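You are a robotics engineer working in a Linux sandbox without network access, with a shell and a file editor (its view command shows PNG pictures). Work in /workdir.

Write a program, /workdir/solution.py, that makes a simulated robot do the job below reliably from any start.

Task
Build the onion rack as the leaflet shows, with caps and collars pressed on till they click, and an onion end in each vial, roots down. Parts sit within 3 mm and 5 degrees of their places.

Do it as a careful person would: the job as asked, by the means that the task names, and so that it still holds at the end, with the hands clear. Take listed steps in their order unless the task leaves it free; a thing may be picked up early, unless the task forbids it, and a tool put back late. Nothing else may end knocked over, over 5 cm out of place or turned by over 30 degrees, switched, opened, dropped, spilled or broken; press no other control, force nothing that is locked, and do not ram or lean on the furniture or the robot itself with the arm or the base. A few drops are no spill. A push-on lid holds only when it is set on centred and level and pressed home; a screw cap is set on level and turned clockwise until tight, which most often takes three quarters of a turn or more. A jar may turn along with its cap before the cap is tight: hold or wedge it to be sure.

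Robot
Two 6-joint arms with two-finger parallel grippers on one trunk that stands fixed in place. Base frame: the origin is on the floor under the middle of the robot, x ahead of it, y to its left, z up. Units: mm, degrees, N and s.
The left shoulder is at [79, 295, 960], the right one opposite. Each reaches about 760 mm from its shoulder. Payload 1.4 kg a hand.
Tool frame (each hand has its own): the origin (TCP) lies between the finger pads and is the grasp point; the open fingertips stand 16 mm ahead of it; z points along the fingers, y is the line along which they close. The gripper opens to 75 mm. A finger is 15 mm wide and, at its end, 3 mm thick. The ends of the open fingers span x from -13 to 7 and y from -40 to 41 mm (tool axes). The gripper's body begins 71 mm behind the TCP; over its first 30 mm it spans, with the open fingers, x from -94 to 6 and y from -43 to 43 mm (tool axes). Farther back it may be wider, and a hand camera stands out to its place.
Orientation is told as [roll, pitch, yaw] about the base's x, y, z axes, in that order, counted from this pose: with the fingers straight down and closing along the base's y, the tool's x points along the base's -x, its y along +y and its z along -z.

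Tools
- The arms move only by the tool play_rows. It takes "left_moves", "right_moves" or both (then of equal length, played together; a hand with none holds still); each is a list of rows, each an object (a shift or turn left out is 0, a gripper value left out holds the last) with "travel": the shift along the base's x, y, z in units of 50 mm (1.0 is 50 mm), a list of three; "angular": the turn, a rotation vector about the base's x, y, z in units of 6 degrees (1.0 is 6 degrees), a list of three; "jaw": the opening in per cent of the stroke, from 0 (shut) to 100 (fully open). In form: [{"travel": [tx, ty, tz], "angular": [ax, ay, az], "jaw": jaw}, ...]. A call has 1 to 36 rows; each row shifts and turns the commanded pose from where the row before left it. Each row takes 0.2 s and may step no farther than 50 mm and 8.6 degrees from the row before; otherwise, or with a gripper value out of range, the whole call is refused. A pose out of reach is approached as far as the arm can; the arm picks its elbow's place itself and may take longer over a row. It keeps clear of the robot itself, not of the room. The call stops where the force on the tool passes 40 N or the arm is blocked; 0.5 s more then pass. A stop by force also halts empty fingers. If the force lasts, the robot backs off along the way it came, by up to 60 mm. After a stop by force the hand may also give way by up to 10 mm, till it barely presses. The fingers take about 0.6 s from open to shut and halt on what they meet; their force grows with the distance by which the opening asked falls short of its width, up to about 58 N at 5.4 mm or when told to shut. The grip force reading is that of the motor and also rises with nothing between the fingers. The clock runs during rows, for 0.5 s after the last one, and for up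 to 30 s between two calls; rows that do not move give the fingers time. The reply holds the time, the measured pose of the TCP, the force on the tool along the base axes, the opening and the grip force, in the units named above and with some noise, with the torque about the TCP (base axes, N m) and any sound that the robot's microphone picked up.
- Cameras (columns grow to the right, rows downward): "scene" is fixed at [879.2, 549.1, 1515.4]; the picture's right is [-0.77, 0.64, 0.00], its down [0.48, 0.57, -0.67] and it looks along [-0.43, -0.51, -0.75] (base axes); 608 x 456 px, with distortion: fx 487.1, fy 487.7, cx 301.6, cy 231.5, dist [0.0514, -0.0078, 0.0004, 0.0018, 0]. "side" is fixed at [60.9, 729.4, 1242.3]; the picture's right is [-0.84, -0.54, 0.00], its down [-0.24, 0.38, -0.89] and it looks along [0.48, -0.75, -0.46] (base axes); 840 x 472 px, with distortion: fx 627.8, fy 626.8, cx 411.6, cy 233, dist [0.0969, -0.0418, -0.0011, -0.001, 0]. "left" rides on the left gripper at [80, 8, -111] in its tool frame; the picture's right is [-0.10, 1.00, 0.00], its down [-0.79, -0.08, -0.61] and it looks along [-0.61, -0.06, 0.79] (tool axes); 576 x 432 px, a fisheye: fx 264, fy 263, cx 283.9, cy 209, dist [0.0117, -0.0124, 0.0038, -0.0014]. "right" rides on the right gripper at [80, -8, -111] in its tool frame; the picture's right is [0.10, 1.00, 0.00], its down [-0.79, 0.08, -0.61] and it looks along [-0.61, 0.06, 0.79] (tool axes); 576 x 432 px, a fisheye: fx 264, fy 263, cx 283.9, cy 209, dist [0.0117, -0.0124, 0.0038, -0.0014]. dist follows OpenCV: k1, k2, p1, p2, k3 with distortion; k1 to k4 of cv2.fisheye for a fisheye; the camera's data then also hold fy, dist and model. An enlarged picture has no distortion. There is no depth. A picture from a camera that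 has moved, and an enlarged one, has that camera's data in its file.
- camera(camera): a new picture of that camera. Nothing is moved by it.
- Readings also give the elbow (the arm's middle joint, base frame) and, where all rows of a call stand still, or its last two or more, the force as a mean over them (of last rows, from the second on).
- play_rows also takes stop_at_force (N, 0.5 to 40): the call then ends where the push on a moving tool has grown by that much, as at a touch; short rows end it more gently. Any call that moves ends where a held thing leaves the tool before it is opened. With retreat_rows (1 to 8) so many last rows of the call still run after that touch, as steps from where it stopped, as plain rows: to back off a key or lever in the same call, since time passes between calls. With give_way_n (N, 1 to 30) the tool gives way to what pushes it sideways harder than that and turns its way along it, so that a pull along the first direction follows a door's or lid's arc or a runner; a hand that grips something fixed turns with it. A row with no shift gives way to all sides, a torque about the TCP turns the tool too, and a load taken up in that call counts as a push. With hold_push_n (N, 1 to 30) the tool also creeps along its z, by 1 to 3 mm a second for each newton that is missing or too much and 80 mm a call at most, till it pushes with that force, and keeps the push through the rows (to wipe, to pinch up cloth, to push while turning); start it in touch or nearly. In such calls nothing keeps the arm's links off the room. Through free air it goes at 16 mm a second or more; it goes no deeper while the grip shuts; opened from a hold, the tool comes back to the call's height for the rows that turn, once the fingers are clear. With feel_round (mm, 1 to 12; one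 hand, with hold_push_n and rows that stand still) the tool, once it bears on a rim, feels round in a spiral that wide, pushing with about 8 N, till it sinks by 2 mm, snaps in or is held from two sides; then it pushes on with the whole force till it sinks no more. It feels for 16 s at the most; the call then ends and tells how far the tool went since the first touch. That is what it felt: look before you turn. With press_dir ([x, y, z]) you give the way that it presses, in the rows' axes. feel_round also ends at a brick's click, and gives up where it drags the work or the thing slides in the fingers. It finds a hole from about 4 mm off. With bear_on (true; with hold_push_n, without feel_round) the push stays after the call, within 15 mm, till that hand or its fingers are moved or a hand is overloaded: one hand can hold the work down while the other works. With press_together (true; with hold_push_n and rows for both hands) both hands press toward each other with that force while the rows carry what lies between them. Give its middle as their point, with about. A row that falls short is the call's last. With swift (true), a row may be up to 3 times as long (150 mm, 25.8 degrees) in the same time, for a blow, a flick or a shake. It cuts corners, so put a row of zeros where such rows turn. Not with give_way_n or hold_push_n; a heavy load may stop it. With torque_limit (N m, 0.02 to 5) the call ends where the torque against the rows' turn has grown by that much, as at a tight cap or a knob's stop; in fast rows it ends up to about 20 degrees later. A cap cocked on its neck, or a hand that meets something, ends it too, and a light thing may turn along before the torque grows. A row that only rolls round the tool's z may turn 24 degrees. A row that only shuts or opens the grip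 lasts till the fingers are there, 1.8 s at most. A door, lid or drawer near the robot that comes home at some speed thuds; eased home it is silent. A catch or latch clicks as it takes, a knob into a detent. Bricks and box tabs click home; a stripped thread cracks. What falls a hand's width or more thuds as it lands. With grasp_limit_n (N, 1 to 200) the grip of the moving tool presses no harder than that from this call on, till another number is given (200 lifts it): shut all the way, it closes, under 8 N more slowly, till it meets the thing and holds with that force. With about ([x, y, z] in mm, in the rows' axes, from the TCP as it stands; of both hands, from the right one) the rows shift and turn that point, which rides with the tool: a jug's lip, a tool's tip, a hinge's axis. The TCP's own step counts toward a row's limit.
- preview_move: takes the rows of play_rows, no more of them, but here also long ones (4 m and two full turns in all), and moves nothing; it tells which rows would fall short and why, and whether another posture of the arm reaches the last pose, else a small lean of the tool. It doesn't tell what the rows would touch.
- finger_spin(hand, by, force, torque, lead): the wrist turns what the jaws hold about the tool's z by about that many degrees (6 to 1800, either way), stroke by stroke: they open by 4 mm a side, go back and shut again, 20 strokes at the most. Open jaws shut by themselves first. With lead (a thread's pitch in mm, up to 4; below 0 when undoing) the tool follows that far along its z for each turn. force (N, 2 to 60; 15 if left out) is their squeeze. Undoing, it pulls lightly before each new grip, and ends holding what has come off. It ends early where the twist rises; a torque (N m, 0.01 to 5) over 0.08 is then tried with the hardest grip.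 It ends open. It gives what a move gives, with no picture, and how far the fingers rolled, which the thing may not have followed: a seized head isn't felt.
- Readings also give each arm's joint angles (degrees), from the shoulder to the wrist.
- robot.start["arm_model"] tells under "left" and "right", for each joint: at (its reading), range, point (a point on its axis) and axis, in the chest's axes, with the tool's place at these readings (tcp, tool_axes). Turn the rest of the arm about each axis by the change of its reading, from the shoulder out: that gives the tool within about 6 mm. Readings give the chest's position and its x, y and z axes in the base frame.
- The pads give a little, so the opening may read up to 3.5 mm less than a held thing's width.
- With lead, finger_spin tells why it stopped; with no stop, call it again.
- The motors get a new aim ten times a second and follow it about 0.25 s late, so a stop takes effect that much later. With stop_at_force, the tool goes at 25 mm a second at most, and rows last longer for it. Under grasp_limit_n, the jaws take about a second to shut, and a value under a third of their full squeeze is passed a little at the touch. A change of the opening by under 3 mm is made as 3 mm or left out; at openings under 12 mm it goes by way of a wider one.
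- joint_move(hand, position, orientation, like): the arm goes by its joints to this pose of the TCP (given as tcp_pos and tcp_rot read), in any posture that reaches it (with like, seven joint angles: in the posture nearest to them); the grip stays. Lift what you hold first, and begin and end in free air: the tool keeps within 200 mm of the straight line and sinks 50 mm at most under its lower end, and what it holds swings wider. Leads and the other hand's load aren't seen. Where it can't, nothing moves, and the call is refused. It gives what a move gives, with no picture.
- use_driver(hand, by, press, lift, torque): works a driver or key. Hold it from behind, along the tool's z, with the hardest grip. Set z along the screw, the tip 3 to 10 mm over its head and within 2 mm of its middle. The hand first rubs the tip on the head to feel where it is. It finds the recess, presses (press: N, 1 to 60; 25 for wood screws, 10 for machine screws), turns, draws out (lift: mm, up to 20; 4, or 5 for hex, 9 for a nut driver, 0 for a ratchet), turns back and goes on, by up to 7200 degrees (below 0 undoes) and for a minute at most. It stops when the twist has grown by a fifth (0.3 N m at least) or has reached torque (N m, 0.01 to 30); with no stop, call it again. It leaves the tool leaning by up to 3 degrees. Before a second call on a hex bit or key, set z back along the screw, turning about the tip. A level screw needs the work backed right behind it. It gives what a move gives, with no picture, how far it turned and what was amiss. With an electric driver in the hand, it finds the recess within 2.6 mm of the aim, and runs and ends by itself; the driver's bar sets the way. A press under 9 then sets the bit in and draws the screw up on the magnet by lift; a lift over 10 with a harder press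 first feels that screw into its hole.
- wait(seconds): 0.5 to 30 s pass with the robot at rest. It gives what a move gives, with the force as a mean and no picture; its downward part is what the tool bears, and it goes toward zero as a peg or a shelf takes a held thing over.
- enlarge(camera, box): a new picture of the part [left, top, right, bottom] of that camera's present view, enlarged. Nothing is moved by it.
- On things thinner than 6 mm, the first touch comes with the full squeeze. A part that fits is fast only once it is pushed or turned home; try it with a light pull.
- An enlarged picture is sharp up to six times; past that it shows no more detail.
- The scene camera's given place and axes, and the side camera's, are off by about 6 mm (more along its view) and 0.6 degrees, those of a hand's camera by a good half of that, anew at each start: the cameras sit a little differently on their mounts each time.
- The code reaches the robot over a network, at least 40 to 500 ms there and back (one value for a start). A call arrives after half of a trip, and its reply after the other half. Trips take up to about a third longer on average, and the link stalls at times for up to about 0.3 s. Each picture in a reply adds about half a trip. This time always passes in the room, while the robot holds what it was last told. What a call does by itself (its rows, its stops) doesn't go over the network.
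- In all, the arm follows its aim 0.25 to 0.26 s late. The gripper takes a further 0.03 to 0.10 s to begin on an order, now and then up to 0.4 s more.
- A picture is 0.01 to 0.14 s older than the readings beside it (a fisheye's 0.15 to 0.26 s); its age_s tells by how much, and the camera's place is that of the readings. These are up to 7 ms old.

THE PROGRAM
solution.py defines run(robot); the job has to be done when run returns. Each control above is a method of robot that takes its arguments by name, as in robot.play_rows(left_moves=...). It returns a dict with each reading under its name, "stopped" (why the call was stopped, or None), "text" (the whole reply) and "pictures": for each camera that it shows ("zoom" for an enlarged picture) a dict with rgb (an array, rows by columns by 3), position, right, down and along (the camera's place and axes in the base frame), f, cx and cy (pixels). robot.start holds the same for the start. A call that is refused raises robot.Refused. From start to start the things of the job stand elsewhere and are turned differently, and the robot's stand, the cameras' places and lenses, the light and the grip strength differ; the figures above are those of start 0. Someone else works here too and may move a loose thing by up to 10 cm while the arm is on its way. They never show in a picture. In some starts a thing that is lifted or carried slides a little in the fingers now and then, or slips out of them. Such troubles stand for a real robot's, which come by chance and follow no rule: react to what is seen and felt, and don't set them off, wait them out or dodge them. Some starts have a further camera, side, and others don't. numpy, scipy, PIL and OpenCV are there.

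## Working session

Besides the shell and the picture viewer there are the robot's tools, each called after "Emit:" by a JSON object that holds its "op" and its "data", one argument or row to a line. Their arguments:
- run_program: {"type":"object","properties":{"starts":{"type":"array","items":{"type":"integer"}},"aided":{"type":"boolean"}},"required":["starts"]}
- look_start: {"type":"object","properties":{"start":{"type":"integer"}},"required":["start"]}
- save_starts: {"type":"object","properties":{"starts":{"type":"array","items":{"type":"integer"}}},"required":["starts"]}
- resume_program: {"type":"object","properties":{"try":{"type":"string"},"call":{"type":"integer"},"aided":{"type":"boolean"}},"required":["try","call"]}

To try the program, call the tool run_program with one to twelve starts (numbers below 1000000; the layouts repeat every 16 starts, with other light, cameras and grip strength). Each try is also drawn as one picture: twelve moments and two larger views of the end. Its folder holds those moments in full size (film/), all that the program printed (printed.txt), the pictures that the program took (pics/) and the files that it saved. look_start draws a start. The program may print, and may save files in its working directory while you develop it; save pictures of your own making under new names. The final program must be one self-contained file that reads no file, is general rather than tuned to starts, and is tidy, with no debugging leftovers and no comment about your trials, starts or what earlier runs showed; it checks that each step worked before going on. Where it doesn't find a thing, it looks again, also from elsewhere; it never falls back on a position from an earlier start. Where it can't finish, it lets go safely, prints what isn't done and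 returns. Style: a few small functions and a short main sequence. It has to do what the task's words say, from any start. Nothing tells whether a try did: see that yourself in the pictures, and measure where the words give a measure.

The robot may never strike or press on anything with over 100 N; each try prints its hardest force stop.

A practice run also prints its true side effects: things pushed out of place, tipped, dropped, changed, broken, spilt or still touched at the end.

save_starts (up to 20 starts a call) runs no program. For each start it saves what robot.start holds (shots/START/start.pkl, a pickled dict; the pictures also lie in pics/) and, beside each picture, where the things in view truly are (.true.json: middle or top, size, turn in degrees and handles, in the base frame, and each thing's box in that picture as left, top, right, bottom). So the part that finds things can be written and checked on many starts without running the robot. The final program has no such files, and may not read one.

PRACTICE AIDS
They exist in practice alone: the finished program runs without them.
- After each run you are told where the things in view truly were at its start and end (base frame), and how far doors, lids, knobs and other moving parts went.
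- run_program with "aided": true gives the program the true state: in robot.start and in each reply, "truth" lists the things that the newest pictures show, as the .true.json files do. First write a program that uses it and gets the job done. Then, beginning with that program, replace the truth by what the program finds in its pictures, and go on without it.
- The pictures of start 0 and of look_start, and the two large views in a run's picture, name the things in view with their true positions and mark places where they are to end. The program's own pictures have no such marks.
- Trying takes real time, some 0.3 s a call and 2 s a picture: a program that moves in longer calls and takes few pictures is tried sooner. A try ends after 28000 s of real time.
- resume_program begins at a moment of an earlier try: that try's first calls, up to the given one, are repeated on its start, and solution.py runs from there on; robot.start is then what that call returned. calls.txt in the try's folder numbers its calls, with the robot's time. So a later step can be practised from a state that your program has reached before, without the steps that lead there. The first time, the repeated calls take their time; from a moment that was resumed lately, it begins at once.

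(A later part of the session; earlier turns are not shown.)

Emit:
{"op": "run_program", "data": {
  "starts": [178,179,180,182,183,184,185,186,187,188,191,192],
  "aided": true
}}

```text
start 178: the program ran to its end; ended at 995 s after 526 calls; force stops 0; side effects: none; picture: runs/039_start178/film.png
truly, at the start (base frame, mm): slate base middle [457.0, -144.0, 754.0], turned 85.0 degrees; square post middle [415.0, 171.0, 780.0], turned -16.0 degrees; square post middle [657.0, 204.0, 780.0], turned 155.0 degrees; vial rail middle [574.0, -146.0, 758.0], turned -96.0 degrees; growing vial middle [377.0, 249.0, 784.0], turned 163.0 degrees; green onion end middle [553.0, -363.0, 759.0], turned -75.0 degrees; growing vial middle [486.0, 166.0, 784.0], turned -72.0 degrees; green onion end middle [564.0, -402.0, 759.0], turned -75.0 degrees; growing vial middle [525.0, 241.0, 784.0], turned -104.0 degrees; green onion end middle [574.0, -441.0, 759.0], turned -75.0 degrees; growing vial middle [399.0, 74.0, 784.0], turned -79.0 degrees; green onion end middle [584.0, -479.0, 759.0], turned -75.0 degrees; post cap middle [660.0, 130.0, 749.0], turned 124.0 degrees; post cap middle [556.0, 64.0, 749.0], turned -47.0 degrees; vial collar middle [335.0, -198.0, 749.0], turned -135.0 degrees; vial collar middle [307.0, -380.0, 749.0], turned 105.0 degrees
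truly, at the end (base frame, mm): slate base middle [457.0, -144.0, 754.0], turned 85.0 degrees; square post middle [469.0, -13.0, 794.0], turned -5.0 degrees; square post middle [445.0, -276.0, 794.0], turned 85.0 degrees; vial rail middle [457.0, -144.0, 818.0], turned -95.0 degrees; growing vial middle [449.0, -228.0, 798.0], turned 140.0 degrees; green onion end middle [463.0, -60.0, 826.0], turned -111.0 degrees; growing vial middle [459.0, -117.0, 798.0], turned -103.0 degrees; green onion end middle [460.0, -117.0, 826.0], turned -101.0 degrees; growing vial middle [465.0, -61.0, 798.0], turned -141.0 degrees; green onion end middle [453.0, -172.0, 826.0], turned -98.0 degrees; growing vial middle [455.0, -173.0, 798.0], turned -115.0 degrees; green onion end middle [450.0, -229.0, 826.0], turned -154.0 degrees; post cap middle [445.0, -276.0, 833.0], turned 68.0 degrees; post cap middle [469.0, -13.0, 833.0], turned -52.0 degrees; vial collar middle [465.0, -61.0, 845.0], turned -120.0 degrees; vial collar middle [449.0, -228.0, 845.0], turned 119.0 degrees
The rack is built.

start 179: the program ran to its end; ended at 2037 s after 801 calls; force stops 0; side effects: none; picture: runs/039_start179/film.png
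truly, at the start (base frame, mm): slate base middle [483.0, -128.0, 754.0], turned -92.0 degrees; square post middle [401.0, -80.0, 780.0], turned 170.0 degrees; square post middle [651.0, 217.0, 780.0], turned 99.0 degrees; vial rail middle [611.0, -86.0, 758.0], turned 94.0 degrees; growing vial middle [351.0, 276.0, 784.0], turned -133.0 degrees; green onion end middle [588.0, -384.0, 759.0], turned -92.0 degrees; growing vial middle [355.0, 55.0, 784.0], turned -64.0 degrees; green onion end middle [587.0, -424.0, 759.0], turned -92.0 degrees; growing vial middle [390.0, 163.0, 784.0], turned 159.0 degrees; green onion end middle [586.0, -464.0, 759.0], turned -92.0 degrees; growing vial middle [452.0, 159.0, 784.0], turned 176.0 degrees; green onion end middle [585.0, -504.0, 759.0], turned -92.0 degrees; post cap middle [523.0, 117.0, 749.0], turned 87.0 degrees; post cap middle [707.0, 155.0, 749.0], turned 95.0 degrees; vial collar middle [473.0, -534.0, 749.0], turned -103.0 degrees; vial collar middle [461.0, -407.0, 749.0], turned -41.0 degrees
truly, at the end (base frame, mm): slate base middle [483.0, -128.0, 754.0], turned -92.0 degrees; square post middle [479.0, -260.0, 794.0], turned 178.0 degrees; square post middle [488.0, 4.0, 794.0], turned 88.0 degrees; vial rail middle [484.0, -127.0, 818.0], turned 88.0 degrees; growing vial middle [481.0, -212.0, 798.0], turned 174.0 degrees; green onion end middle [485.0, -157.0, 827.0], turned -119.0 degrees; growing vial middle [483.0, -156.0, 798.0], turned -96.0 degrees; green onion end middle [484.0, -101.0, 827.0], turned -155.0 degrees; growing vial middle [485.0, -100.0, 798.0], turned 142.0 degrees; green onion end middle [604.0, -172.0, 751.0], turned -64.0 degrees; growing vial middle [487.0, -44.0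, 798.0], turned 155.0 degrees; green onion end middle [486.0, -43.0, 827.0], turned -102.0 degrees; post cap middle [488.0, 4.0, 833.0], turned 96.0 degrees; post cap middle [479.0, -260.0, 833.0], turned 54.0 degrees; vial collar middle [483.0, -156.0, 845.0], turned -61.0 degrees; vial collar middle [487.0, -44.0, 845.0], turned 9.0 degrees
Looking again: the onion slipped out of the fingers.
Looking again: the fingers did not close properly on the onion.
Looking again: no hand can take the next onion to its place.
Looking again: no hand can take the next onion to its place.
Looking again: no hand can take the next onion to its place.
Looking again: no hand can take the next onion to its place.
Looking again: no hand can take the next onion to its place.
Looking again: no hand can take the next onion to its place.
Looking again: no hand can take the next onion to its place.
Looking again: no hand can take the next onion to its place.
Looking again: no hand can take the next onion to its place.
Looking again: no hand can take the next onion to its place.
Not done, because not every onion could be put in. Still to be put in: 1 x onion.

start 180: the program ran to its end; ended at 886 s after 455 calls; force stops 0; side effects: none; picture: runs/039_start180/film.png
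truly, at the start (base frame, mm): slate base middle [420.0, -120.0, 754.0], turned -88.0 degrees; square post middle [480.0, 180.0, 780.0], turned -178.0 degrees; square post middle [465.0, 245.0, 780.0], turned 133.0 degrees; vial rail middle [567.0, -195.0, 758.0], turned -80.0 degrees; growing vial middle [281.0, 253.0, 784.0], turned -83.0 degrees; green onion end middle [498.0, -406.0, 759.0], turned -82.0 degrees; growing vial middle [327.0, 195.0, 784.0], turned -31.0 degrees; green onion end middle [503.0, -446.0, 759.0], turned -82.0 degrees; growing vial middle [400.0, 200.0, 784.0], turned -60.0 degrees; green onion end middle [509.0, -485.0, 759.0], turned -82.0 degrees; growing vial middle [531.0, 29.0, 784.0], turned -163.0 degrees; green onion end middle [514.0, -525.0, 759.0], turned -82.0 degrees; post cap middle [501.0, 113.0, 749.0], turned 58.0 degrees; post cap middle [569.0, 177.0, 749.0], turned -16.0 degrees; vial collar middle [305.0, -256.0, 749.0], turned 63.0 degrees; vial collar middle [293.0, -347.0, 749.0], turned 12.0 degrees
truly, at the end (base frame, mm): slate base middle [420.0, -120.0, 754.0], turned -88.0 degrees; square post middle [416.0, 12.0, 794.0], turned 92.0 degrees; square post middle [425.0, -252.0, 794.0], turned 92.0 degrees; vial rail middle [420.0, -120.0, 818.0], turned -88.0 degrees; growing vial middle [423.0, -204.0, 798.0], turned -115.0 degrees; green onion end middle [416.0, -36.0, 826.0], turned -102.0 degrees; growing vial middle [421.0, -148.0, 798.0], turned -72.0 degrees; green onion end middle [418.0, -91.0, 826.0], turned -115.0 degrees; growing vial middle [418.0, -36.0, 798.0], turned -91.0 degrees; green onion end middle [422.0, -147.0, 826.0], turned -110.0 degrees; growing vial middle [419.0,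 -92.0, 798.0], turned 179.0 degrees; green onion end middle [423.0, -203.0, 826.0], turned -126.0 degrees; post cap middle [425.0, -252.0, 833.0], turned 40.0 degrees; post cap middle [416.0, 12.0, 833.0], turned -43.0 degrees; vial collar middle [418.0, -36.0, 845.0], turned 83.0 degrees; vial collar middle [423.0, -204.0, 845.0], turned 23.0 degrees
The rack is built.

start 182: the program ran to its end; ended at 970 s after 503 calls; force stops 0; side effects: none; picture: runs/039_start182/film.png
truly, at the start (base frame, mm): slate base middle [451.0, -42.0, 754.0], turned -83.0 degrees; square post middle [529.0, 159.0, 780.0], turned 46.0 degrees; square post middle [345.0, 71.0, 780.0], turned -121.0 degrees; vial rail middle [577.0, -88.0, 758.0], turned -96.0 degrees; growing vial middle [278.0, 288.0, 784.0], turned -142.0 degrees; green onion end middle [497.0, -314.0, 759.0], turned -84.0 degrees; growing vial middle [325.0, 212.0, 784.0], turned -78.0 degrees; green onion end middle [502.0, -354.0, 759.0], turned -84.0 degrees; growing vial middle [456.0, 304.0, 784.0], turned -88.0 degrees; green onion end middle [506.0, -394.0, 759.0], turned -84.0 degrees; growing vial middle [303.0, 133.0, 784.0], turned -45.0 degrees; green onion end middle [511.0, -433.0, 759.0], turned -84.0 degrees; post cap middle [453.0, 228.0, 749.0], turned -61.0 degrees; post cap middle [544.0, 226.0, 749.0], turned -143.0 degrees; vial collar middle [402.0, -246.0, 749.0], turned 5.0 degrees; vial collar middle [348.0, -58.0, 749.0], turned 44.0 degrees
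truly, at the end (base frame, mm): slate base middle [451.0, -42.0, 754.0], turned -83.0 degrees; square post middle [435.0, 88.0, 794.0], turned 97.0 degrees; square post middle [468.0, -174.0, 794.0], turned -173.0 degrees; vial rail middle [451.0, -43.0, 818.0], turned -83.0 degrees; growing vial middle [462.0, -126.0, 798.0], turned -173.0 degrees; green onion end middle [440.0, 42.0, 826.0], turned -84.0 degrees; growing vial middle [448.0, -15.0, 798.0], turned -90.0 degrees; green onion end middle [447.0, -14.0, 826.0], turned -96.0 degrees; growing vial middle [441.0, 40.0, 798.0], turned -130.0 degrees; green onion end middle [454.0, -72.0, 826.0], turned -101.0 degrees; growing vial middle [455.0, -71.0, 798.0], turned -82.0 degrees; green onion end middle [462.0, -125.0, 826.0], turned -113.0 degrees; post cap middle [468.0, -174.0, 833.0], turned -92.0 degrees; post cap middle [435.0, 88.0, 833.0], turned -156.0 degrees; vial collar middle [462.0, -126.0, 845.0], turned 44.0 degrees; vial collar middle [441.0, 40.0, 845.0], turned 71.0 degrees
The rack is built.

start 183: the program ran to its end; ended at 1209 s after 511 calls; force stops 0; side effects: none; picture: runs/039_start183/film.png
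truly, at the start (base frame, mm): slate base middle [459.0, 18.0, 754.0], turned -100.0 degrees; square post middle [303.0, 427.0, 780.0], turned 152.0 degrees; square post middle [408.0, 214.0, 780.0], turned -46.0 degrees; vial rail middle [589.0, 1.0, 758.0], turned -83.0 degrees; growing vial middle [350.0, 266.0, 784.0], turned -59.0 degrees; green onion end middle [538.0, -209.0, 759.0], turned -90.0 degrees; growing vial middle [427.0, 294.0, 784.0], turned -64.0 degrees; green onion end middle [538.0, -249.0, 759.0], turned -90.0 degrees; growing vial middle [489.0, 414.0, 784.0], turned -113.0 degrees; green onion end middle [538.0, -289.0, 759.0], turned -90.0 degrees; growing vial middle [636.0, 208.0, 784.0], turned 46.0 degrees; green onion end middle [538.0, -329.0, 759.0], turned -90.0 degrees; post cap middle [554.0, 214.0, 749.0], turned 92.0 degrees; post cap middle [705.0, 283.0, 749.0], turned 160.0 degrees; vial collar middle [387.0, -403.0, 749.0], turned -17.0 degrees; vial collar middle [366.0, -263.0, 749.0], turned -101.0 degrees
truly, at the end (base frame, mm): slate base middle [458.0, 18.0, 754.0], turned -100.0 degrees; square post middle [436.0, -112.0, 794.0], turned 170.0 degrees; square post middle [481.0, 148.0, 794.0], turned -10.0 degrees; vial rail middle [458.0, 18.0, 818.0], turned -100.0 degrees; growing vial middle [463.0, 47.0, 798.0], turned -59.0 degrees; green onion end middle [445.0, -66.0, 826.0], turned -127.0 degrees; growing vial middle [473.0, 101.0, 798.0], turned -109.0 degrees; green onion end middle [461.0, 46.0, 826.0], turned -113.0 degrees; growing vial middle [454.0, -10.0, 798.0], turned -179.0 degrees; green onion end middle [455.0, -10.0, 826.0], turned -121.0 degrees; growing vial middle [444.0, -65.0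, 798.0], turned 3.0 degrees; green onion end middle [472.0, 102.0, 826.0], turned -94.0 degrees; post cap middle [481.0, 148.0, 833.0], turned 72.0 degrees; post cap middle [436.0, -112.0, 833.0], turned 111.0 degrees; vial collar middle [444.0, -65.0, 845.0], turned 24.0 degrees; vial collar middle [454.0, -10.0, 845.0], turned -64.0 degrees
The rack is built.

start 184: the program ran to its end; ended at 1320 s after 601 calls; force stops 0; side effects: none; picture: runs/039_start184/film.png
truly, at the start (base frame, mm): slate base middle [515.0, -61.0, 754.0], turned -89.0 degrees; square post middle [428.0, 24.0, 780.0], turned -13.0 degrees; square post middle [401.0, 107.0, 780.0], turned -15.0 degrees; vial rail middle [617.0, -98.0, 758.0], turned -91.0 degrees; growing vial middle [351.0, 302.0, 784.0], turned 76.0 degrees; green onion end middle [580.0, -302.0, 759.0], turned -90.0 degrees; growing vial middle [339.0, 146.0, 784.0], turned -111.0 degrees; green onion end middle [581.0, -342.0, 759.0], turned -90.0 degrees; growing vial middle [555.0, 261.0, 784.0], turned 97.0 degrees; green onion end middle [581.0, -382.0, 759.0], turned -90.0 degrees; growing vial middle [438.0, 207.0, 784.0], turned 148.0 degrees; green onion end middle [582.0, -422.0, 759.0], turned -90.0 degrees; post cap middle [531.0, 169.0, 749.0], turned -61.0 degrees; post cap middle [592.0, 107.0, 749.0], turned 100.0 degrees; vial collar middle [428.0, -108.0, 749.0], turned 73.0 degrees; vial collar middle [423.0, -204.0, 749.0], turned 104.0 degrees
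truly, at the end (base frame, mm): slate base middle [515.0, -61.0, 754.0], turned -89.0 degrees; square post middle [517.0, -193.0, 794.0], turned -89.0 degrees; square post middle [513.0, 71.0, 794.0], turned 1.0 degrees; vial rail middle [515.0, -61.0, 818.0], turned -89.0 degrees; growing vial middle [517.0, -145.0, 798.0], turned 35.0 degrees; green onion end middle [514.0, -32.0, 826.0], turned -70.0 degrees; growing vial middle [516.0, -90.0, 798.0], turned -141.0 degrees; green onion end middle [513.0, 24.0, 826.0], turned -63.0 degrees; growing vial middle [514.0, 23.0, 798.0], turned 58.0 degrees; green onion end middle [516.0, -145.0, 827.0], turned -153.0 degrees; growing vial middle [514.0, -33.0, 798.0], turned 112.0 degrees; green onion end middle [515.0, -89.0, 827.0], turned -133.0 degrees; post cap middle [513.0, 71.0, 833.0], turned -80.0 degrees; post cap middle [517.0, -193.0, 833.0], turned 113.0 degrees; vial collar middle [514.0, 23.0, 845.0], turned 107.0 degrees; vial collar middle [516.0, -145.0, 845.0], turned 117.0 degrees
Looking again: the fingers did not close properly on the vial.
The rack is built.

start 185: the program ran to its end; ended at 884 s after 473 calls; force stops 0; side effects: none; picture: runs/039_start185/film.png
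truly, at the start (base frame, mm): slate base middle [410.0, 12.0, 754.0], turned -89.0 degrees; square post middle [782.0, 214.0, 780.0], turned 64.0 degrees; square post middle [545.0, 229.0, 780.0], turned -36.0 degrees; vial rail middle [565.0, 34.0, 758.0], turned -87.0 degrees; growing vial middle [287.0, 384.0, 784.0], turned -91.0 degrees; green onion end middle [459.0, -205.0, 759.0], turned -72.0 degrees; growing vial middle [301.0, 250.0, 784.0], turned 63.0 degrees; green onion end middle [472.0, -243.0, 759.0], turned -72.0 degrees; growing vial middle [436.0, 373.0, 784.0], turned -23.0 degrees; green onion end middle [485.0, -281.0, 759.0], turned -72.0 degrees; growing vial middle [415.0, 297.0, 784.0], turned -151.0 degrees; green onion end middle [497.0, -319.0, 759.0], turned -72.0 degrees; post cap middle [496.0, 178.0, 749.0], turned -68.0 degrees; post cap middle [638.0, 257.0, 749.0], turned -152.0 degrees; vial collar middle [528.0, -407.0, 749.0], turned 177.0 degrees; vial collar middle [312.0, 81.0, 749.0], turned -81.0 degrees
truly, at the end (base frame, mm): slate base middle [410.0, 12.0, 754.0], turned -89.0 degrees; square post middle [413.0, -120.0, 794.0], turned 1.0 degrees; square post middle [407.0, 144.0, 794.0], turned 1.0 degrees; vial rail middle [410.0, 11.0, 818.0], turned -89.0 degrees; growing vial middle [412.0, -72.0, 798.0], turned -173.0 degrees; green onion end middle [409.0, 96.0, 826.0], turned -44.0 degrees; growing vial middle [411.0, -16.0, 798.0], turned 4.0 degrees; green onion end middle [409.0, 38.0, 826.0], turned -73.0 degrees; growing vial middle [410.0, 40.0, 798.0], turned -77.0 degrees; green onion end middle [410.0, -19.0, 827.0], turned -104.0 degrees; growing vial middle [408.0, 96.0, 798.0], turned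 163.0 degrees; green onion end middle [411.0, -72.0, 826.0], turned -16.0 degrees; post cap middle [407.0, 144.0, 833.0], turned -77.0 degrees; post cap middle [413.0, -120.0, 833.0], turned 170.0 degrees; vial collar middle [412.0, -72.0, 845.0], turned -142.0 degrees; vial collar middle [411.0, -16.0, 845.0], turned -119.0 degrees
The rack is built.

start 186: the program ran to its end; ended at 1161 s after 578 calls; force stops 0; side effects: none; picture: runs/039_start186/film.png
truly, at the start (base frame, mm): slate base middle [451.0, -95.0, 754.0], turned -83.0 degrees; square post middle [292.0, 75.0, 780.0], turned 53.0 degrees; square post middle [559.0, 318.0, 780.0], turned -117.0 degrees; vial rail middle [567.0, -70.0, 758.0], turned -88.0 degrees; growing vial middle [306.0, 292.0, 784.0], turned -32.0 degrees; green onion end middle [433.0, -353.0, 759.0], turned -83.0 degrees; growing vial middle [348.0, 99.0, 784.0], turned -55.0 degrees; green onion end middle [438.0, -392.0, 759.0], turned -83.0 degrees; growing vial middle [520.0, 263.0, 784.0], turned 27.0 degrees; green onion end middle [443.0, -432.0, 759.0], turned -83.0 degrees; growing vial middle [429.0, 157.0, 784.0], turned -22.0 degrees; green onion end middle [448.0, -472.0, 759.0], turned -83.0 degrees; post cap middle [468.0, 104.0, 749.0], turned -8.0 degrees; post cap middle [597.0, 206.0, 749.0], turned 153.0 degrees; vial collar middle [319.0, -383.0, 749.0], turned -90.0 degrees; vial collar middle [272.0, -44.0, 749.0], turned -106.0 degrees
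truly, at the end (base frame, mm): slate base middle [451.0, -95.0, 754.0], turned -83.0 degrees; square post middle [468.0, -226.0, 794.0], turned 7.0 degrees; square post middle [435.0, 36.0, 794.0], turned -83.0 degrees; vial rail middle [451.0, -95.0, 818.0], turned -83.0 degrees; growing vial middle [462.0, -178.0, 798.0], turned -67.0 degrees; green onion end middle [441.0, -12.0, 826.0], turned -32.0 degrees; growing vial middle [448.0, -67.0, 798.0], turned -80.0 degrees; green onion end middle [449.0, -68.0, 826.0], turned -109.0 degrees; growing vial middle [455.0, -123.0, 798.0], turned -14.0 degrees; green onion end middle [453.0, -123.0, 826.0], turned -113.0 degrees; growing vial middle [440.0, -12.0, 798.0], turned -48.0 degrees; green onion end middle [461.0, -177.0, 826.0], turned -37.0 degrees; post cap middle [468.0, -226.0, 833.0], turned -113.0 degrees; post cap middle [435.0, 36.0, 833.0], turned 131.0 degrees; vial collar middle [455.0, -123.0, 845.0], turned -21.0 degrees; vial collar middle [440.0, -12.0, 845.0], turned -87.0 degrees
Looking again: the rail does not go into its place.
The rack is built.

start 187: the program ran to its end; ended at 1065 s after 492 calls; force stops 0; side effects: none; picture: runs/039_start187/film.png
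truly, at the start (base frame, mm): slate base middle [396.0, 55.0, 754.0], turned 108.0 degrees; square post middle [552.0, 11.0, 780.0], turned 16.0 degrees; square post middle [610.0, 358.0, 780.0], turned 147.0 degrees; vial rail middle [617.0, -30.0, 758.0], turned -90.0 degrees; growing vial middle [328.0, 341.0, 784.0], turned 146.0 degrees; green onion end middle [477.0, -223.0, 759.0], turned -100.0 degrees; growing vial middle [406.0, 276.0, 784.0], turned -113.0 degrees; green onion end middle [470.0, -262.0, 759.0], turned -100.0 degrees; growing vial middle [483.0, 363.0, 784.0], turned -64.0 degrees; green onion end middle [464.0, -302.0, 759.0], turned -100.0 degrees; growing vial middle [530.0, 220.0, 784.0], turned -88.0 degrees; green onion end middle [457.0, -341.0, 759.0], turned -100.0 degrees; post cap middle [604.0, 251.0, 749.0], turned -119.0 degrees; post cap middle [537.0, 164.0, 749.0], turned 100.0 degrees; vial collar middle [340.0, -289.0, 749.0], turned -154.0 degrees; vial collar middle [431.0, -456.0, 749.0], turned 166.0 degrees
truly, at the end (base frame, mm): slate base middle [396.0, 55.0, 754.0], turned 108.0 degrees; square post middle [356.0, 180.0, 794.0], turned 18.0 degrees; square post middle [437.0, -71.0, 794.0], turned 108.0 degrees; vial rail middle [396.0, 54.0, 818.0], turned -72.0 degrees; growing vial middle [388.0, 82.0, 798.0], turned 103.0 degrees; green onion end middle [421.0, -23.0, 826.0], turned -114.0 degrees; growing vial middle [370.0, 135.0, 798.0], turned -153.0 degrees; green onion end middle [405.0, 25.0, 827.0], turned -109.0 degrees; growing vial middle [405.0, 28.0, 798.0], turned -120.0 degrees; green onion end middle [390.0, 83.0, 827.0], turned -59.0 degrees; growing vial middle [422.0, -25.0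, 798.0], turned -118.0 degrees; green onion end middle [371.0, 135.0, 826.0], turned -47.0 degrees; post cap middle [437.0, -71.0, 833.0], turned -160.0 degrees; post cap middle [356.0, 180.0, 833.0], turned 128.0 degrees; vial collar middle [370.0, 135.0, 845.0], turned -38.0 degrees; vial collar middle [388.0, 82.0, 845.0], turned -130.0 degrees
Looking again: the post is not where it was seen.
The rack is built.

start 188: the program ran to its end; ended at 2352 s after 1141 calls; force stops 0; side effects: none; picture: runs/039_start188/film.png
truly, at the start (base frame, mm): slate base middle [506.0, -56.0, 754.0], turned -88.0 degrees; square post middle [418.0, -6.0, 780.0], turned 107.0 degrees; square post middle [502.0, 235.0, 780.0], turned -7.0 degrees; vial rail middle [622.0, -103.0, 758.0], turned -87.0 degrees; growing vial middle [350.0, 284.0, 784.0], turned -72.0 degrees; green onion end middle [455.0, -295.0, 759.0], turned -69.0 degrees; growing vial middle [387.0, 176.0, 784.0], turned -87.0 degrees; green onion end middle [469.0, -332.0, 759.0], turned -69.0 degrees; growing vial middle [472.0, 294.0, 784.0], turned -67.0 degrees; green onion end middle [484.0, -369.0, 759.0], turned -69.0 degrees; growing vial middle [495.0, 167.0, 784.0], turned 152.0 degrees; green onion end middle [498.0, -407.0, 759.0], turned -69.0 degrees; post cap middle [558.0, 135.0, 749.0], turned 157.0 degrees; post cap middle [634.0, 119.0, 749.0], turned -161.0 degrees; vial collar middle [346.0, -30.0, 749.0], turned -88.0 degrees; vial collar middle [654.0, -373.0, 749.0], turned 135.0 degrees
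truly, at the end (base frame, mm): slate base middle [506.0, -56.0, 754.0], turned -88.0 degrees; square post middle [456.0, -175.0, 807.0], turned 78.0 degrees; square post middle [503.0, 85.0, 810.0], turned -5.0 degrees; vial rail middle [474.0, -44.0, 832.0], turned -100.0 degrees; growing vial middle [350.0, 284.0, 784.0], turned -72.0 degrees; green onion end middle [455.0, -295.0, 759.0], turned -69.0 degrees; growing vial middle [475.0, -74.0, 814.0], turned -128.0 degrees; green onion end middle [469.0, -332.0, 759.0], turned -69.0 degrees; growing vial middle [495.0, 33.0, 800.0], turned -115.0 degrees; green onion end middle [484.0, -369.0, 759.0], turned -69.0 degrees; growing vial middle [417.0, 168.0, 784.0], turned 159.0 degrees; green onion end middle [498.0, -407.0, 759.0], turned -69.0 degrees; post cap middle [493.0, 86.0, 848.0], turned 110.0 degrees; post cap middle [446.0, -174.0, 845.0], turned 176.0 degrees; vial collar middle [346.0, -30.0, 749.0], turned -88.0 degrees; vial collar middle [654.0, -373.0, 749.0], turned 135.0 degrees
Looking again: the rack is not where it was seen.
Looking again: the rack is not where it was seen.
Looking again: the rack is not where it was seen.
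Looking again: the rack is not where it was seen.
Looking again: the rack is not where it was seen.
Looking again: the rack is not where it was seen.
Looking again: the rack is not where it was seen.
Looking again: the rack is not where it was seen.
Looking again: the rack is not where it was seen.
Looking again: the rack is not where it was seen.
Looking again: the rack is not where it was seen.
Looking again: the rack is not where it was seen.
Looking again: the rack is not where it was seen.
Looking again: the rack is not where it was seen.
Looking again: the rack is not where it was seen.
Looking again: the vial is not to be seen in its place.
Looking again: the rack is not where it was seen.
Not done, because not every vial could be put in. Still to be put in: 3 x vial, 4 x collar, 4 x onion.

start 191: the program ran to its end; ended at 1005 s after 519 calls; force stops 0; side effects: none; picture: runs/039_start191/film.png
truly, at the start (base frame, mm): slate base middle [449.0, -111.0, 754.0], turned 77.0 degrees; square post middle [351.0, 92.0, 780.0], turned 55.0 degrees; square post middle [615.0, 200.0, 780.0], turned 76.0 degrees; vial rail middle [625.0, -96.0, 758.0], turned -92.0 degrees; growing vial middle [360.0, 248.0, 784.0], turned 162.0 degrees; green onion end middle [541.0, -391.0, 759.0], turned -79.0 degrees; growing vial middle [393.0, 183.0, 784.0], turned -104.0 degrees; green onion end middle [549.0, -430.0, 759.0], turned -79.0 degrees; growing vial middle [516.0, 233.0, 784.0], turned -60.0 degrees; green onion end middle [557.0, -469.0, 759.0], turned -79.0 degrees; growing vial middle [464.0, 146.0, 784.0], turned -70.0 degrees; green onion end middle [565.0, -509.0, 759.0], turned -79.0 degrees; post cap middle [630.0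, 108.0, 749.0], turned 34.0 degrees; post cap middle [560.0, 70.0, 749.0], turned 113.0 degrees; vial collar middle [419.0, -535.0, 749.0], turned 55.0 degrees; vial collar middle [365.0, -369.0, 749.0], turned -68.0 degrees
truly, at the end (base frame, mm): slate base middle [449.0, -111.0, 754.0], turned 77.0 degrees; square post middle [420.0, -239.0, 794.0], turned -13.0 degrees; square post middle [479.0, 18.0, 794.0], turned 77.0 degrees; vial rail middle [449.0, -111.0, 818.0], turned -103.0 degrees; growing vial middle [430.0, -193.0, 798.0], turned 148.0 degrees; green onion end middle [470.0, -28.0, 826.0], turned -100.0 degrees; growing vial middle [443.0, -139.0, 798.0], turned -137.0 degrees; green onion end middle [455.0, -84.0, 826.0], turned -100.0 degrees; growing vial middle [455.0, -83.0, 798.0], turned -91.0 degrees; green onion end middle [441.0, -141.0, 827.0], turned -101.0 degrees; growing vial middle [468.0, -29.0, 798.0], turned -87.0 degrees; green onion end middle [430.0, -192.0, 826.0], turned -148.0 degrees; post cap middle [420.0, -239.0, 833.0], turned 12.0 degrees; post cap middle [479.0, 18.0, 833.0], turned 91.0 degrees; vial collar middle [430.0, -193.0, 845.0], turned 81.0 degrees; vial collar middle [455.0, -83.0, 845.0], turned -31.0 degrees
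Looking again: the collar is not where it was seen.
The rack is built.

start 192: the program ran to its end; ended at 1440 s after 711 calls; force stops 0; side effects: none; picture: runs/039_start192/film.png
truly, at the start (base frame, mm): slate base middle [530.0, -42.0, 754.0], turned -85.0 degrees; square post middle [412.0, 254.0, 780.0], turned -178.0 degrees; square post middle [413.0, -72.0, 780.0], turned -63.0 degrees; vial rail middle [686.0, 40.0, 758.0], turned -96.0 degrees; growing vial middle [402.0, 308.0, 784.0], turned -152.0 degrees; green onion end middle [566.0, -311.0, 759.0], turned -66.0 degrees; growing vial middle [415.0, 102.0, 784.0], turned -112.0 degrees; green onion end middle [583.0, -347.0, 759.0], turned -66.0 degrees; growing vial middle [594.0, 347.0, 784.0], turned -93.0 degrees; green onion end middle [599.0, -383.0, 759.0], turned -66.0 degrees; growing vial middle [523.0, 196.0, 784.0], turned 36.0 degrees; green onion end middle [616.0, -420.0, 759.0], turned -66.0 degrees; post cap middle [508.0, 300.0, 749.0], turned -124.0 degrees; post cap middle [772.0, 238.0, 749.0], turned -21.0 degrees; vial collar middle [419.0, -3.0, 749.0], turned -123.0 degrees; vial collar middle [429.0, -215.0, 749.0], turned -176.0 degrees
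truly, at the end (base frame, mm): slate base middle [530.0, -42.0, 754.0], turned -85.0 degrees; square post middle [519.0, 89.0, 794.0], turned -175.0 degrees; square post middle [541.0, -174.0, 794.0], turned -85.0 degrees; vial rail middle [530.0, -42.0, 818.0], turned -85.0 degrees; growing vial middle [538.0, -127.0, 798.0], turned 147.0 degrees; green onion end middle [524.0, 41.0, 826.0], turned -70.0 degrees; growing vial middle [533.0, -70.0, 798.0], turned -136.0 degrees; green onion end middle [538.0, -124.0, 827.0], turned -100.0 degrees; growing vial middle [528.0, -14.0, 798.0], turned -138.0 degrees; green onion end middle [529.0, -14.0, 826.0], turned -99.0 degrees; growing vial middle [523.0, 41.0, 798.0], turned 12.0 degrees; green onion end middle [532.0, -72.0, 826.0], turned -81.0 degrees; post cap middle [519.0, 89.0, 833.0], turned -169.0 degrees; post cap middle [541.0, -174.0, 833.0], turned -56.0 degrees; vial collar middle [523.0, 41.0, 845.0], turned -108.0 degrees; vial collar middle [533.0, -70.0, 845.0], turned -150.0 degrees
Looking again: the rail cannot be put in as it now sits in the hand.
Looking again: the rail slipped out of the fingers.
Looking again: the rail cannot be put in as it now sits in the hand.
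Looking again: the rail slipped out of the fingers.
Looking again: the right arm was stopped on its way.
The rack is built.
```

```bash
cd /workdir; cp -r src old/src_m; cd dev; export OMP_NUM_THREADS=1 OPENBLAS_NUM_THREADS=1; cat sy.py; python3 sy.py 039_start188 0 330 | cut -c1-230 | tail -75
```

```text
"""sy.py RUN_startS lo hi [regex]: compact says"""
from summ import *
lo,hi=int(sys.argv[2]),int(sys.argv[3])
for n,t in cached('/workdir/runs/'+sys.argv[1]):
    if lo<=n<=hi and (len(sys.argv)<5 or re.search(sys.argv[4],t)): print(n,re.sub(r'\s+',' ',t).replace('array','').replace('[ ','[').replace(' ]',']')[:170])
31 CAL left zero [-0.1 0.1 -0. 0.9 0.3 -0.6] offset [3.8 -0.8 -0.2 -0. -1.2 -0.1] foot [-0. -0. 0.1 0. -0. 0.] shares [0.99, 0.97, 0.94, 0.97, 0.97, 0.94, 0.97, 0.98, 0.94, 
62 CAL right zero [-0.1 -0.1 -0. -1.9 1. -0.8] offset [-5.6 -0.4 2.5 -0.2 -1. -0.2] foot [-2.1 -1. 0.1 -0. 0. -0.1] shares [0.9, 0.81, 0.74, 0.87, 0.88, 0.78, 0.81, 0.88, 0.
62 STOCK 9s base [504.8 -59.2 754.] [] rack 1 rail[621, -107] post[417, -9] post[502, 233] cap[557, 132] cap[633, 115] collar[345, -33] collar[468, -494] collar[652, -378] c
62 PLAN post right final [417 -9 780] -> [510 -191 754] cost 0.2 pitch 15>15 hold [-1.8 0. 55.8] t=74 cpu 0
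70  picked: moved [-0.3 1.2 1.7] share 0.80 gap 25.2 load [-0.2 0. 0.5] true (([-0.8, -2.5, -1.7]), 1)
72  sight load 0.71 [-1.2 0. 6.1 0.1 -1.2 -0.5] rack 0.98 [-0.5 1.3 -0.1] tilt 9 true (([-0.6, -0.7, 0.3]), 9)
74  sight load 0.73 [0.4 -0.1 -1.3 0.1 -0.2 0.3] rack 0.97 [0.3 -0.7 0.4] tilt 8 true (([0.5, -0.1, -1.]), 8)
77  enter True h 0.7 [-0.7 0.7 0.6 0.3 -0.1 -0.] F [0.1, -0.7, 2.9] gap 25.0 clicks 0 true (([0.4, -0.1, -0.]), 0)
78  sink True h 0.7 [-0.7 0.7 0.6 0.3 -0.1 -0.] F [-1.0, -1.4, 3.3] gap 25.0 clicks 0 true (([0.4, -0.1, -0.]), 0)
82  CHECK post 0.77 [-0.3 -0.1 1.9 -0.4 -1. -0.1] true (([0.4, -0.1, 0.]), 0) calls 1 ok
82 PLAN post left final [502 233 779] -> [500 73 754] cost 0.4 pitch 15>15 hold [-1.8 0. 55.8] t=40 cpu 0
91  picked: moved [-0.6 -0.3 0.4] share 0.85 gap 25.0 load [-0.2 0. -0.6] true (([-1.7, -0.9, -8.7]), 1)
93  sight load 0.75 [0.9 0. 4.5 -0.2 0.4 0.2] rack 0.98 [-0.7 0.6 -0.7] tilt 8 true (([-0.9, 0.1, -4.5]), 10)
95  sight load 0.81 [-1.3 -0.3 3. 0.4 -3. 0.1] rack 0.98 [-0.4 -0.6 -1.] tilt 10 true (([-1.3, -0.4, -3.2]), 10)
98  enter True h 2.5 [-0. -0.1 2.4 -0.6 0.3 0.2] F [6.0, -3.0, 4.5] gap 25.0 clicks 0 true (([-1.4, 1.1, -0.]), 1)
99  sink True h 2.5 [-0.1 -0.1 2.4 -0.6 0.3 0.2] F [4.6, -1.4, 5.2] gap 25.0 clicks 0 true (([-1.4, 1.1, -0.]), 1)
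103  CHECK post 0.81 [-0.8 -0.1 1.7 0.2 -0.5 0.] true (([-1.4, 0.1, -0.]), 0) calls 1 ok
103 PLAN rail right final [621 -107 757] -> [506 -58 812] cost 2.9 pitch 30>30 hold [0. 6.2 13.8] t=124 cpu 0
112  picked: moved [-0.4 0.3 -1.7] share 0.84 gap 28.8 load [-0.3 -0. -0.1] true (([-0.6, 1. , 0.1]), 2)
114  sight load 0.76 [0.7 -0.3 -0.5 -0.1 0.4 -0.2] rack 0.76 [-1. -1.4 0.5] tilt 1 true (([-0.8, 0.1, 0.3]), 1)
116  sight load 0.76 [0.1 -0. -0.1 -0. 0.2 0.] rack 0.77 [-0.2 -0.2 -1.] tilt 1 true (([-1.1, -0.2, -0.9]), 2)
119  enter True h 4.7 [-4.2 -1.1 3.5 -0.3 1. 0.2] F [1.0, 0.4, 0.9] gap 28.6 clicks 0 true (([-5., -2., 3.]), 1)
120  sink True h 1.1 [-1.6 0.6 0.7 0.1 0.3 0.2] F [0.1, -0.3, 1.5] gap 28.6 clicks 0 true (([-2., -1., 0.]), 0)
124  CHECK rail 0.80 [0.1 0.2 0. -0. 0.5 0.] true (([-1., -0., -0.]), 0) calls 1 ok
124 PLAN cap left final [557 132 748] -> [499 72 824] cost 2.8 pitch 15>15 hold [-2. -0.4 20.7] t=162 cpu 1
133  picked: moved [1.9 0.9 -2.6] share 0.90 gap 22.6 load [0.7 0. 0.] true (([-2.9, -1.6, 1.7]), 1)
135  sight load 0.93 [-0.2 -0.3 -0.9 -0.1 2.6 0.] rack 0.69 [0.5 0.5 -0.] tilt 3 true (([-2. , 0.2, 0.3]), 1)
137  sight load 0.89 [0. 0.1 -0.2 -0. 0.1 0.] rack 0.68 [0.4 0.2 0.1] tilt 0 true (([-1.7, 0.9, 0.6]), 3)
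140  enter True h -0.2 [0.4 0. -0.2 -0. -0. -0.4] F [-6.5, 2.9, 2.1] gap 22.6 clicks 0 true (([-1.4, 1.1, 2.1]), 3)
143  press True h -1.1 [-1.1 0.5 -1.1 0. 0.2 -1.] F [-6.8, 2.5, 0.3] gap 22.6 clicks 1 true (([-2.4, 1.1, 0.1]), 2)
146 PLAN cap left final [633 115 748] -> [510 -190 824] cost 4.3 pitch 48>48 hold [-4.6 3.8 18.4] t=236 cpu 0
154  picked: moved [-0.3 -1.7 -1.6] share 0.77 gap 22.8 load [-0.5 0. 0.4] true (([-1.4, 2.5, -0.]), 0)
156  sight load 0.97 [0.6 -0.2 -2.3 -0.1 1.1 0.1] rack 0.62 [-1.2 0.3 -1.9] tilt 1 true (([0.9, -0.1, -1.2]), 0)
158  sight load 0.95 [-0.2 -0. 0.2 0. 0.1 -0.] rack 0.62 [0.4 -0.2 0.2] tilt 0 true (([0.4, -0.6, -1.3]), 1)
161  enter True h 1.5 [-0.3 0.6 1.5 -0.1 -0. 0.] F [-0.7, 0.0, 3.2] gap 22.8 clicks 0 true (([0.4, -0.1, 1.1]), 1)
164  press True h 1.3 [-0.5 1.5 1.2 -0.2 -0.1 0.2] F [-4.1, 4.2, 0.5] gap 22.8 clicks 1 true (([0.4, 0.9, 0.1]), 1)
167 PLAN vial left final [472 292 784] -> [500 25 754] cost 4.0 pitch 18>18 hold [-2.5 0. 91.6] t=272 cpu 1
175  picked: moved [0.4 -0.8 -0.9] share 0.89 gap 31.2 load [-0.7 0. 0.1] true (([-4.3, -1.5, 0.7]), 1)
177  sight load 0.79 [-0.4 1.6 -1.5 -1.3 -0.1 0.4] rack 0.77 [0.3 0.4 -0.8] tilt 9 true (([-0.8, 1.1, -1.]), 8)
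179  sight load 0.80 [-0.1 0. 0.1 -0. 0. 0.] rack 0.77 [0.4 0.3 -0.3] tilt 8 true (([-1.2, 0.6, -0.8]), 7)
182  enter True h 50.7 [-2.6 -0.2 50.5 0.3 0.6 -0.4] F [14.6, -7.8, 3.0] gap 31.0 clicks 0 true (([-3. , 1.2, 49.]), 1)
183  sink True h 0.7 [-0.5 -0.7 0.7 0.1 -0.1 -0.4] F [5.4, -2.1, 4.3] gap 31.0 clicks 0 true (([-1.1, 0. , 0.]), 0)
187  CHECK vial 0.96 [-0.1 0.3 0.1 0.1 -0.1 0.] true (([-1.1, 0.1, -0.]), 0) calls 1 ok
187 PLAN vial left final [495 164 783] -> [504 -32 754] cost 4.1 pitch 24>24 hold [-3.1 1.1 91.3] t=310 cpu 1
195  picked: moved [-1.1 0.2 -0.5] share 0.85 gap 30.4 load [-0. 0. 0.3] true (([-2.2, -1. , -11.3]), 1)
197  sight load 0.61 [-2.7 -0.3 0.4 -0.2 -1.5 0.1] rack 0.75 [-1. 1.9 0.1] tilt 10 true (([-1.8, 1.5, -12.4]), 9)
199  sight load 0.59 [-5.4 -2.4 -1.9 1.5 -1.3 -0.6] rack 0.75 [0.3 0.7 -0.5] tilt 10 true (([-4. , 4.4, -15.8]), 8)
202  enter True h 40.3 [-2.5 -3.8 39.9 -0.1 1.2 -0.5] F [0.8, -1.5, -1.0] gap 30.4 clicks 0 true (([-7. , 1.9, 25.]), 2)
205  sink False h 27.3 [0. -5.6 26.9 -1.6 -0.6 -0.1] F [3.4, -3.6, 11.0] gap 30.4 clicks 0 true (([-6., 2., 14.]), 1)
209 TROUBLE the rack is not where it was seen
209  sight load 0.60 [5.6 2.1 -0.4 -1.2 0.3 0.4] rack 0.33 [0. 0. 0.] tilt 4 true (([-2.6, 0.3, -15.3]), 2)
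248 STOCK 5s base [504.4 -57.6 753.6] [0.63, 0.5, 0.48, 0.52, 0.63, 0.33, 0.33, 0.38] rack 7 collar[345, -33] collar[468, -493] collar[652, -378] collar[708, -458] onion[456,
257  set down vial load 0.64 [2.7 -0.4 -0.1 0.4 1.3 -0.1] true (([2.6, 0.2, -0.1]), 0)
257 PLAN vial right final [388 174 783] -> [505 -85 754] cost 4.4 pitch 30>30 hold [-2. -3.5 90.9] t=448 cpu 1
266  picked: moved [-2.6 -0.3 0.2] share 0.77 gap 31.2 load [-0.9 0. 0.8] true (([-2.5, -0.4, 0.4]), 1)
268 TROUBLE the rack is not where it was seen
268  sight load 0.61 [-2.9 -1. 1. 0.6 0.8 -0.3] rack 0.27 [0. 0. 0.] tilt 8 true (([-3.2, 0.3, 1.]), 8)
310 STOCK 6s base [504.3 -57.6 754.] [0.59, 0.63, 0.6, 0.52, 0.59, 0.63, 0.6, 0.51] rack 7 collar[345, -33] collar[469, -493] collar[652, -377] collar[706, -457] onion[483, -
318  set down vial load 0.70 [0.3 1.2 -0.6 -0.3 -0.4 0.1] true (([-1.2, -3.5, 0.]), 0)
318 PLAN vial right final [390 -120 784] -> [507 -141 754] cost 4.1 pitch 15>15 hold [-1. -1.8 91.7] t=598 cpu 1
326  picked: moved [-0.6 -3.1 0.8] share 0.85 gap 31.2 load [0.6 0. 0.1] true (([-0.4, -1.1, -1.4]), 1)
328 TROUBLE the rack is not where it was seen
328  sight load 0.67 [-1. -0.7 0.9 0.4 -0. -0.1] rack 0.27 [0. 0. 0.] tilt 8 true (([-1.1, 0.1, 0.]), 8)
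```

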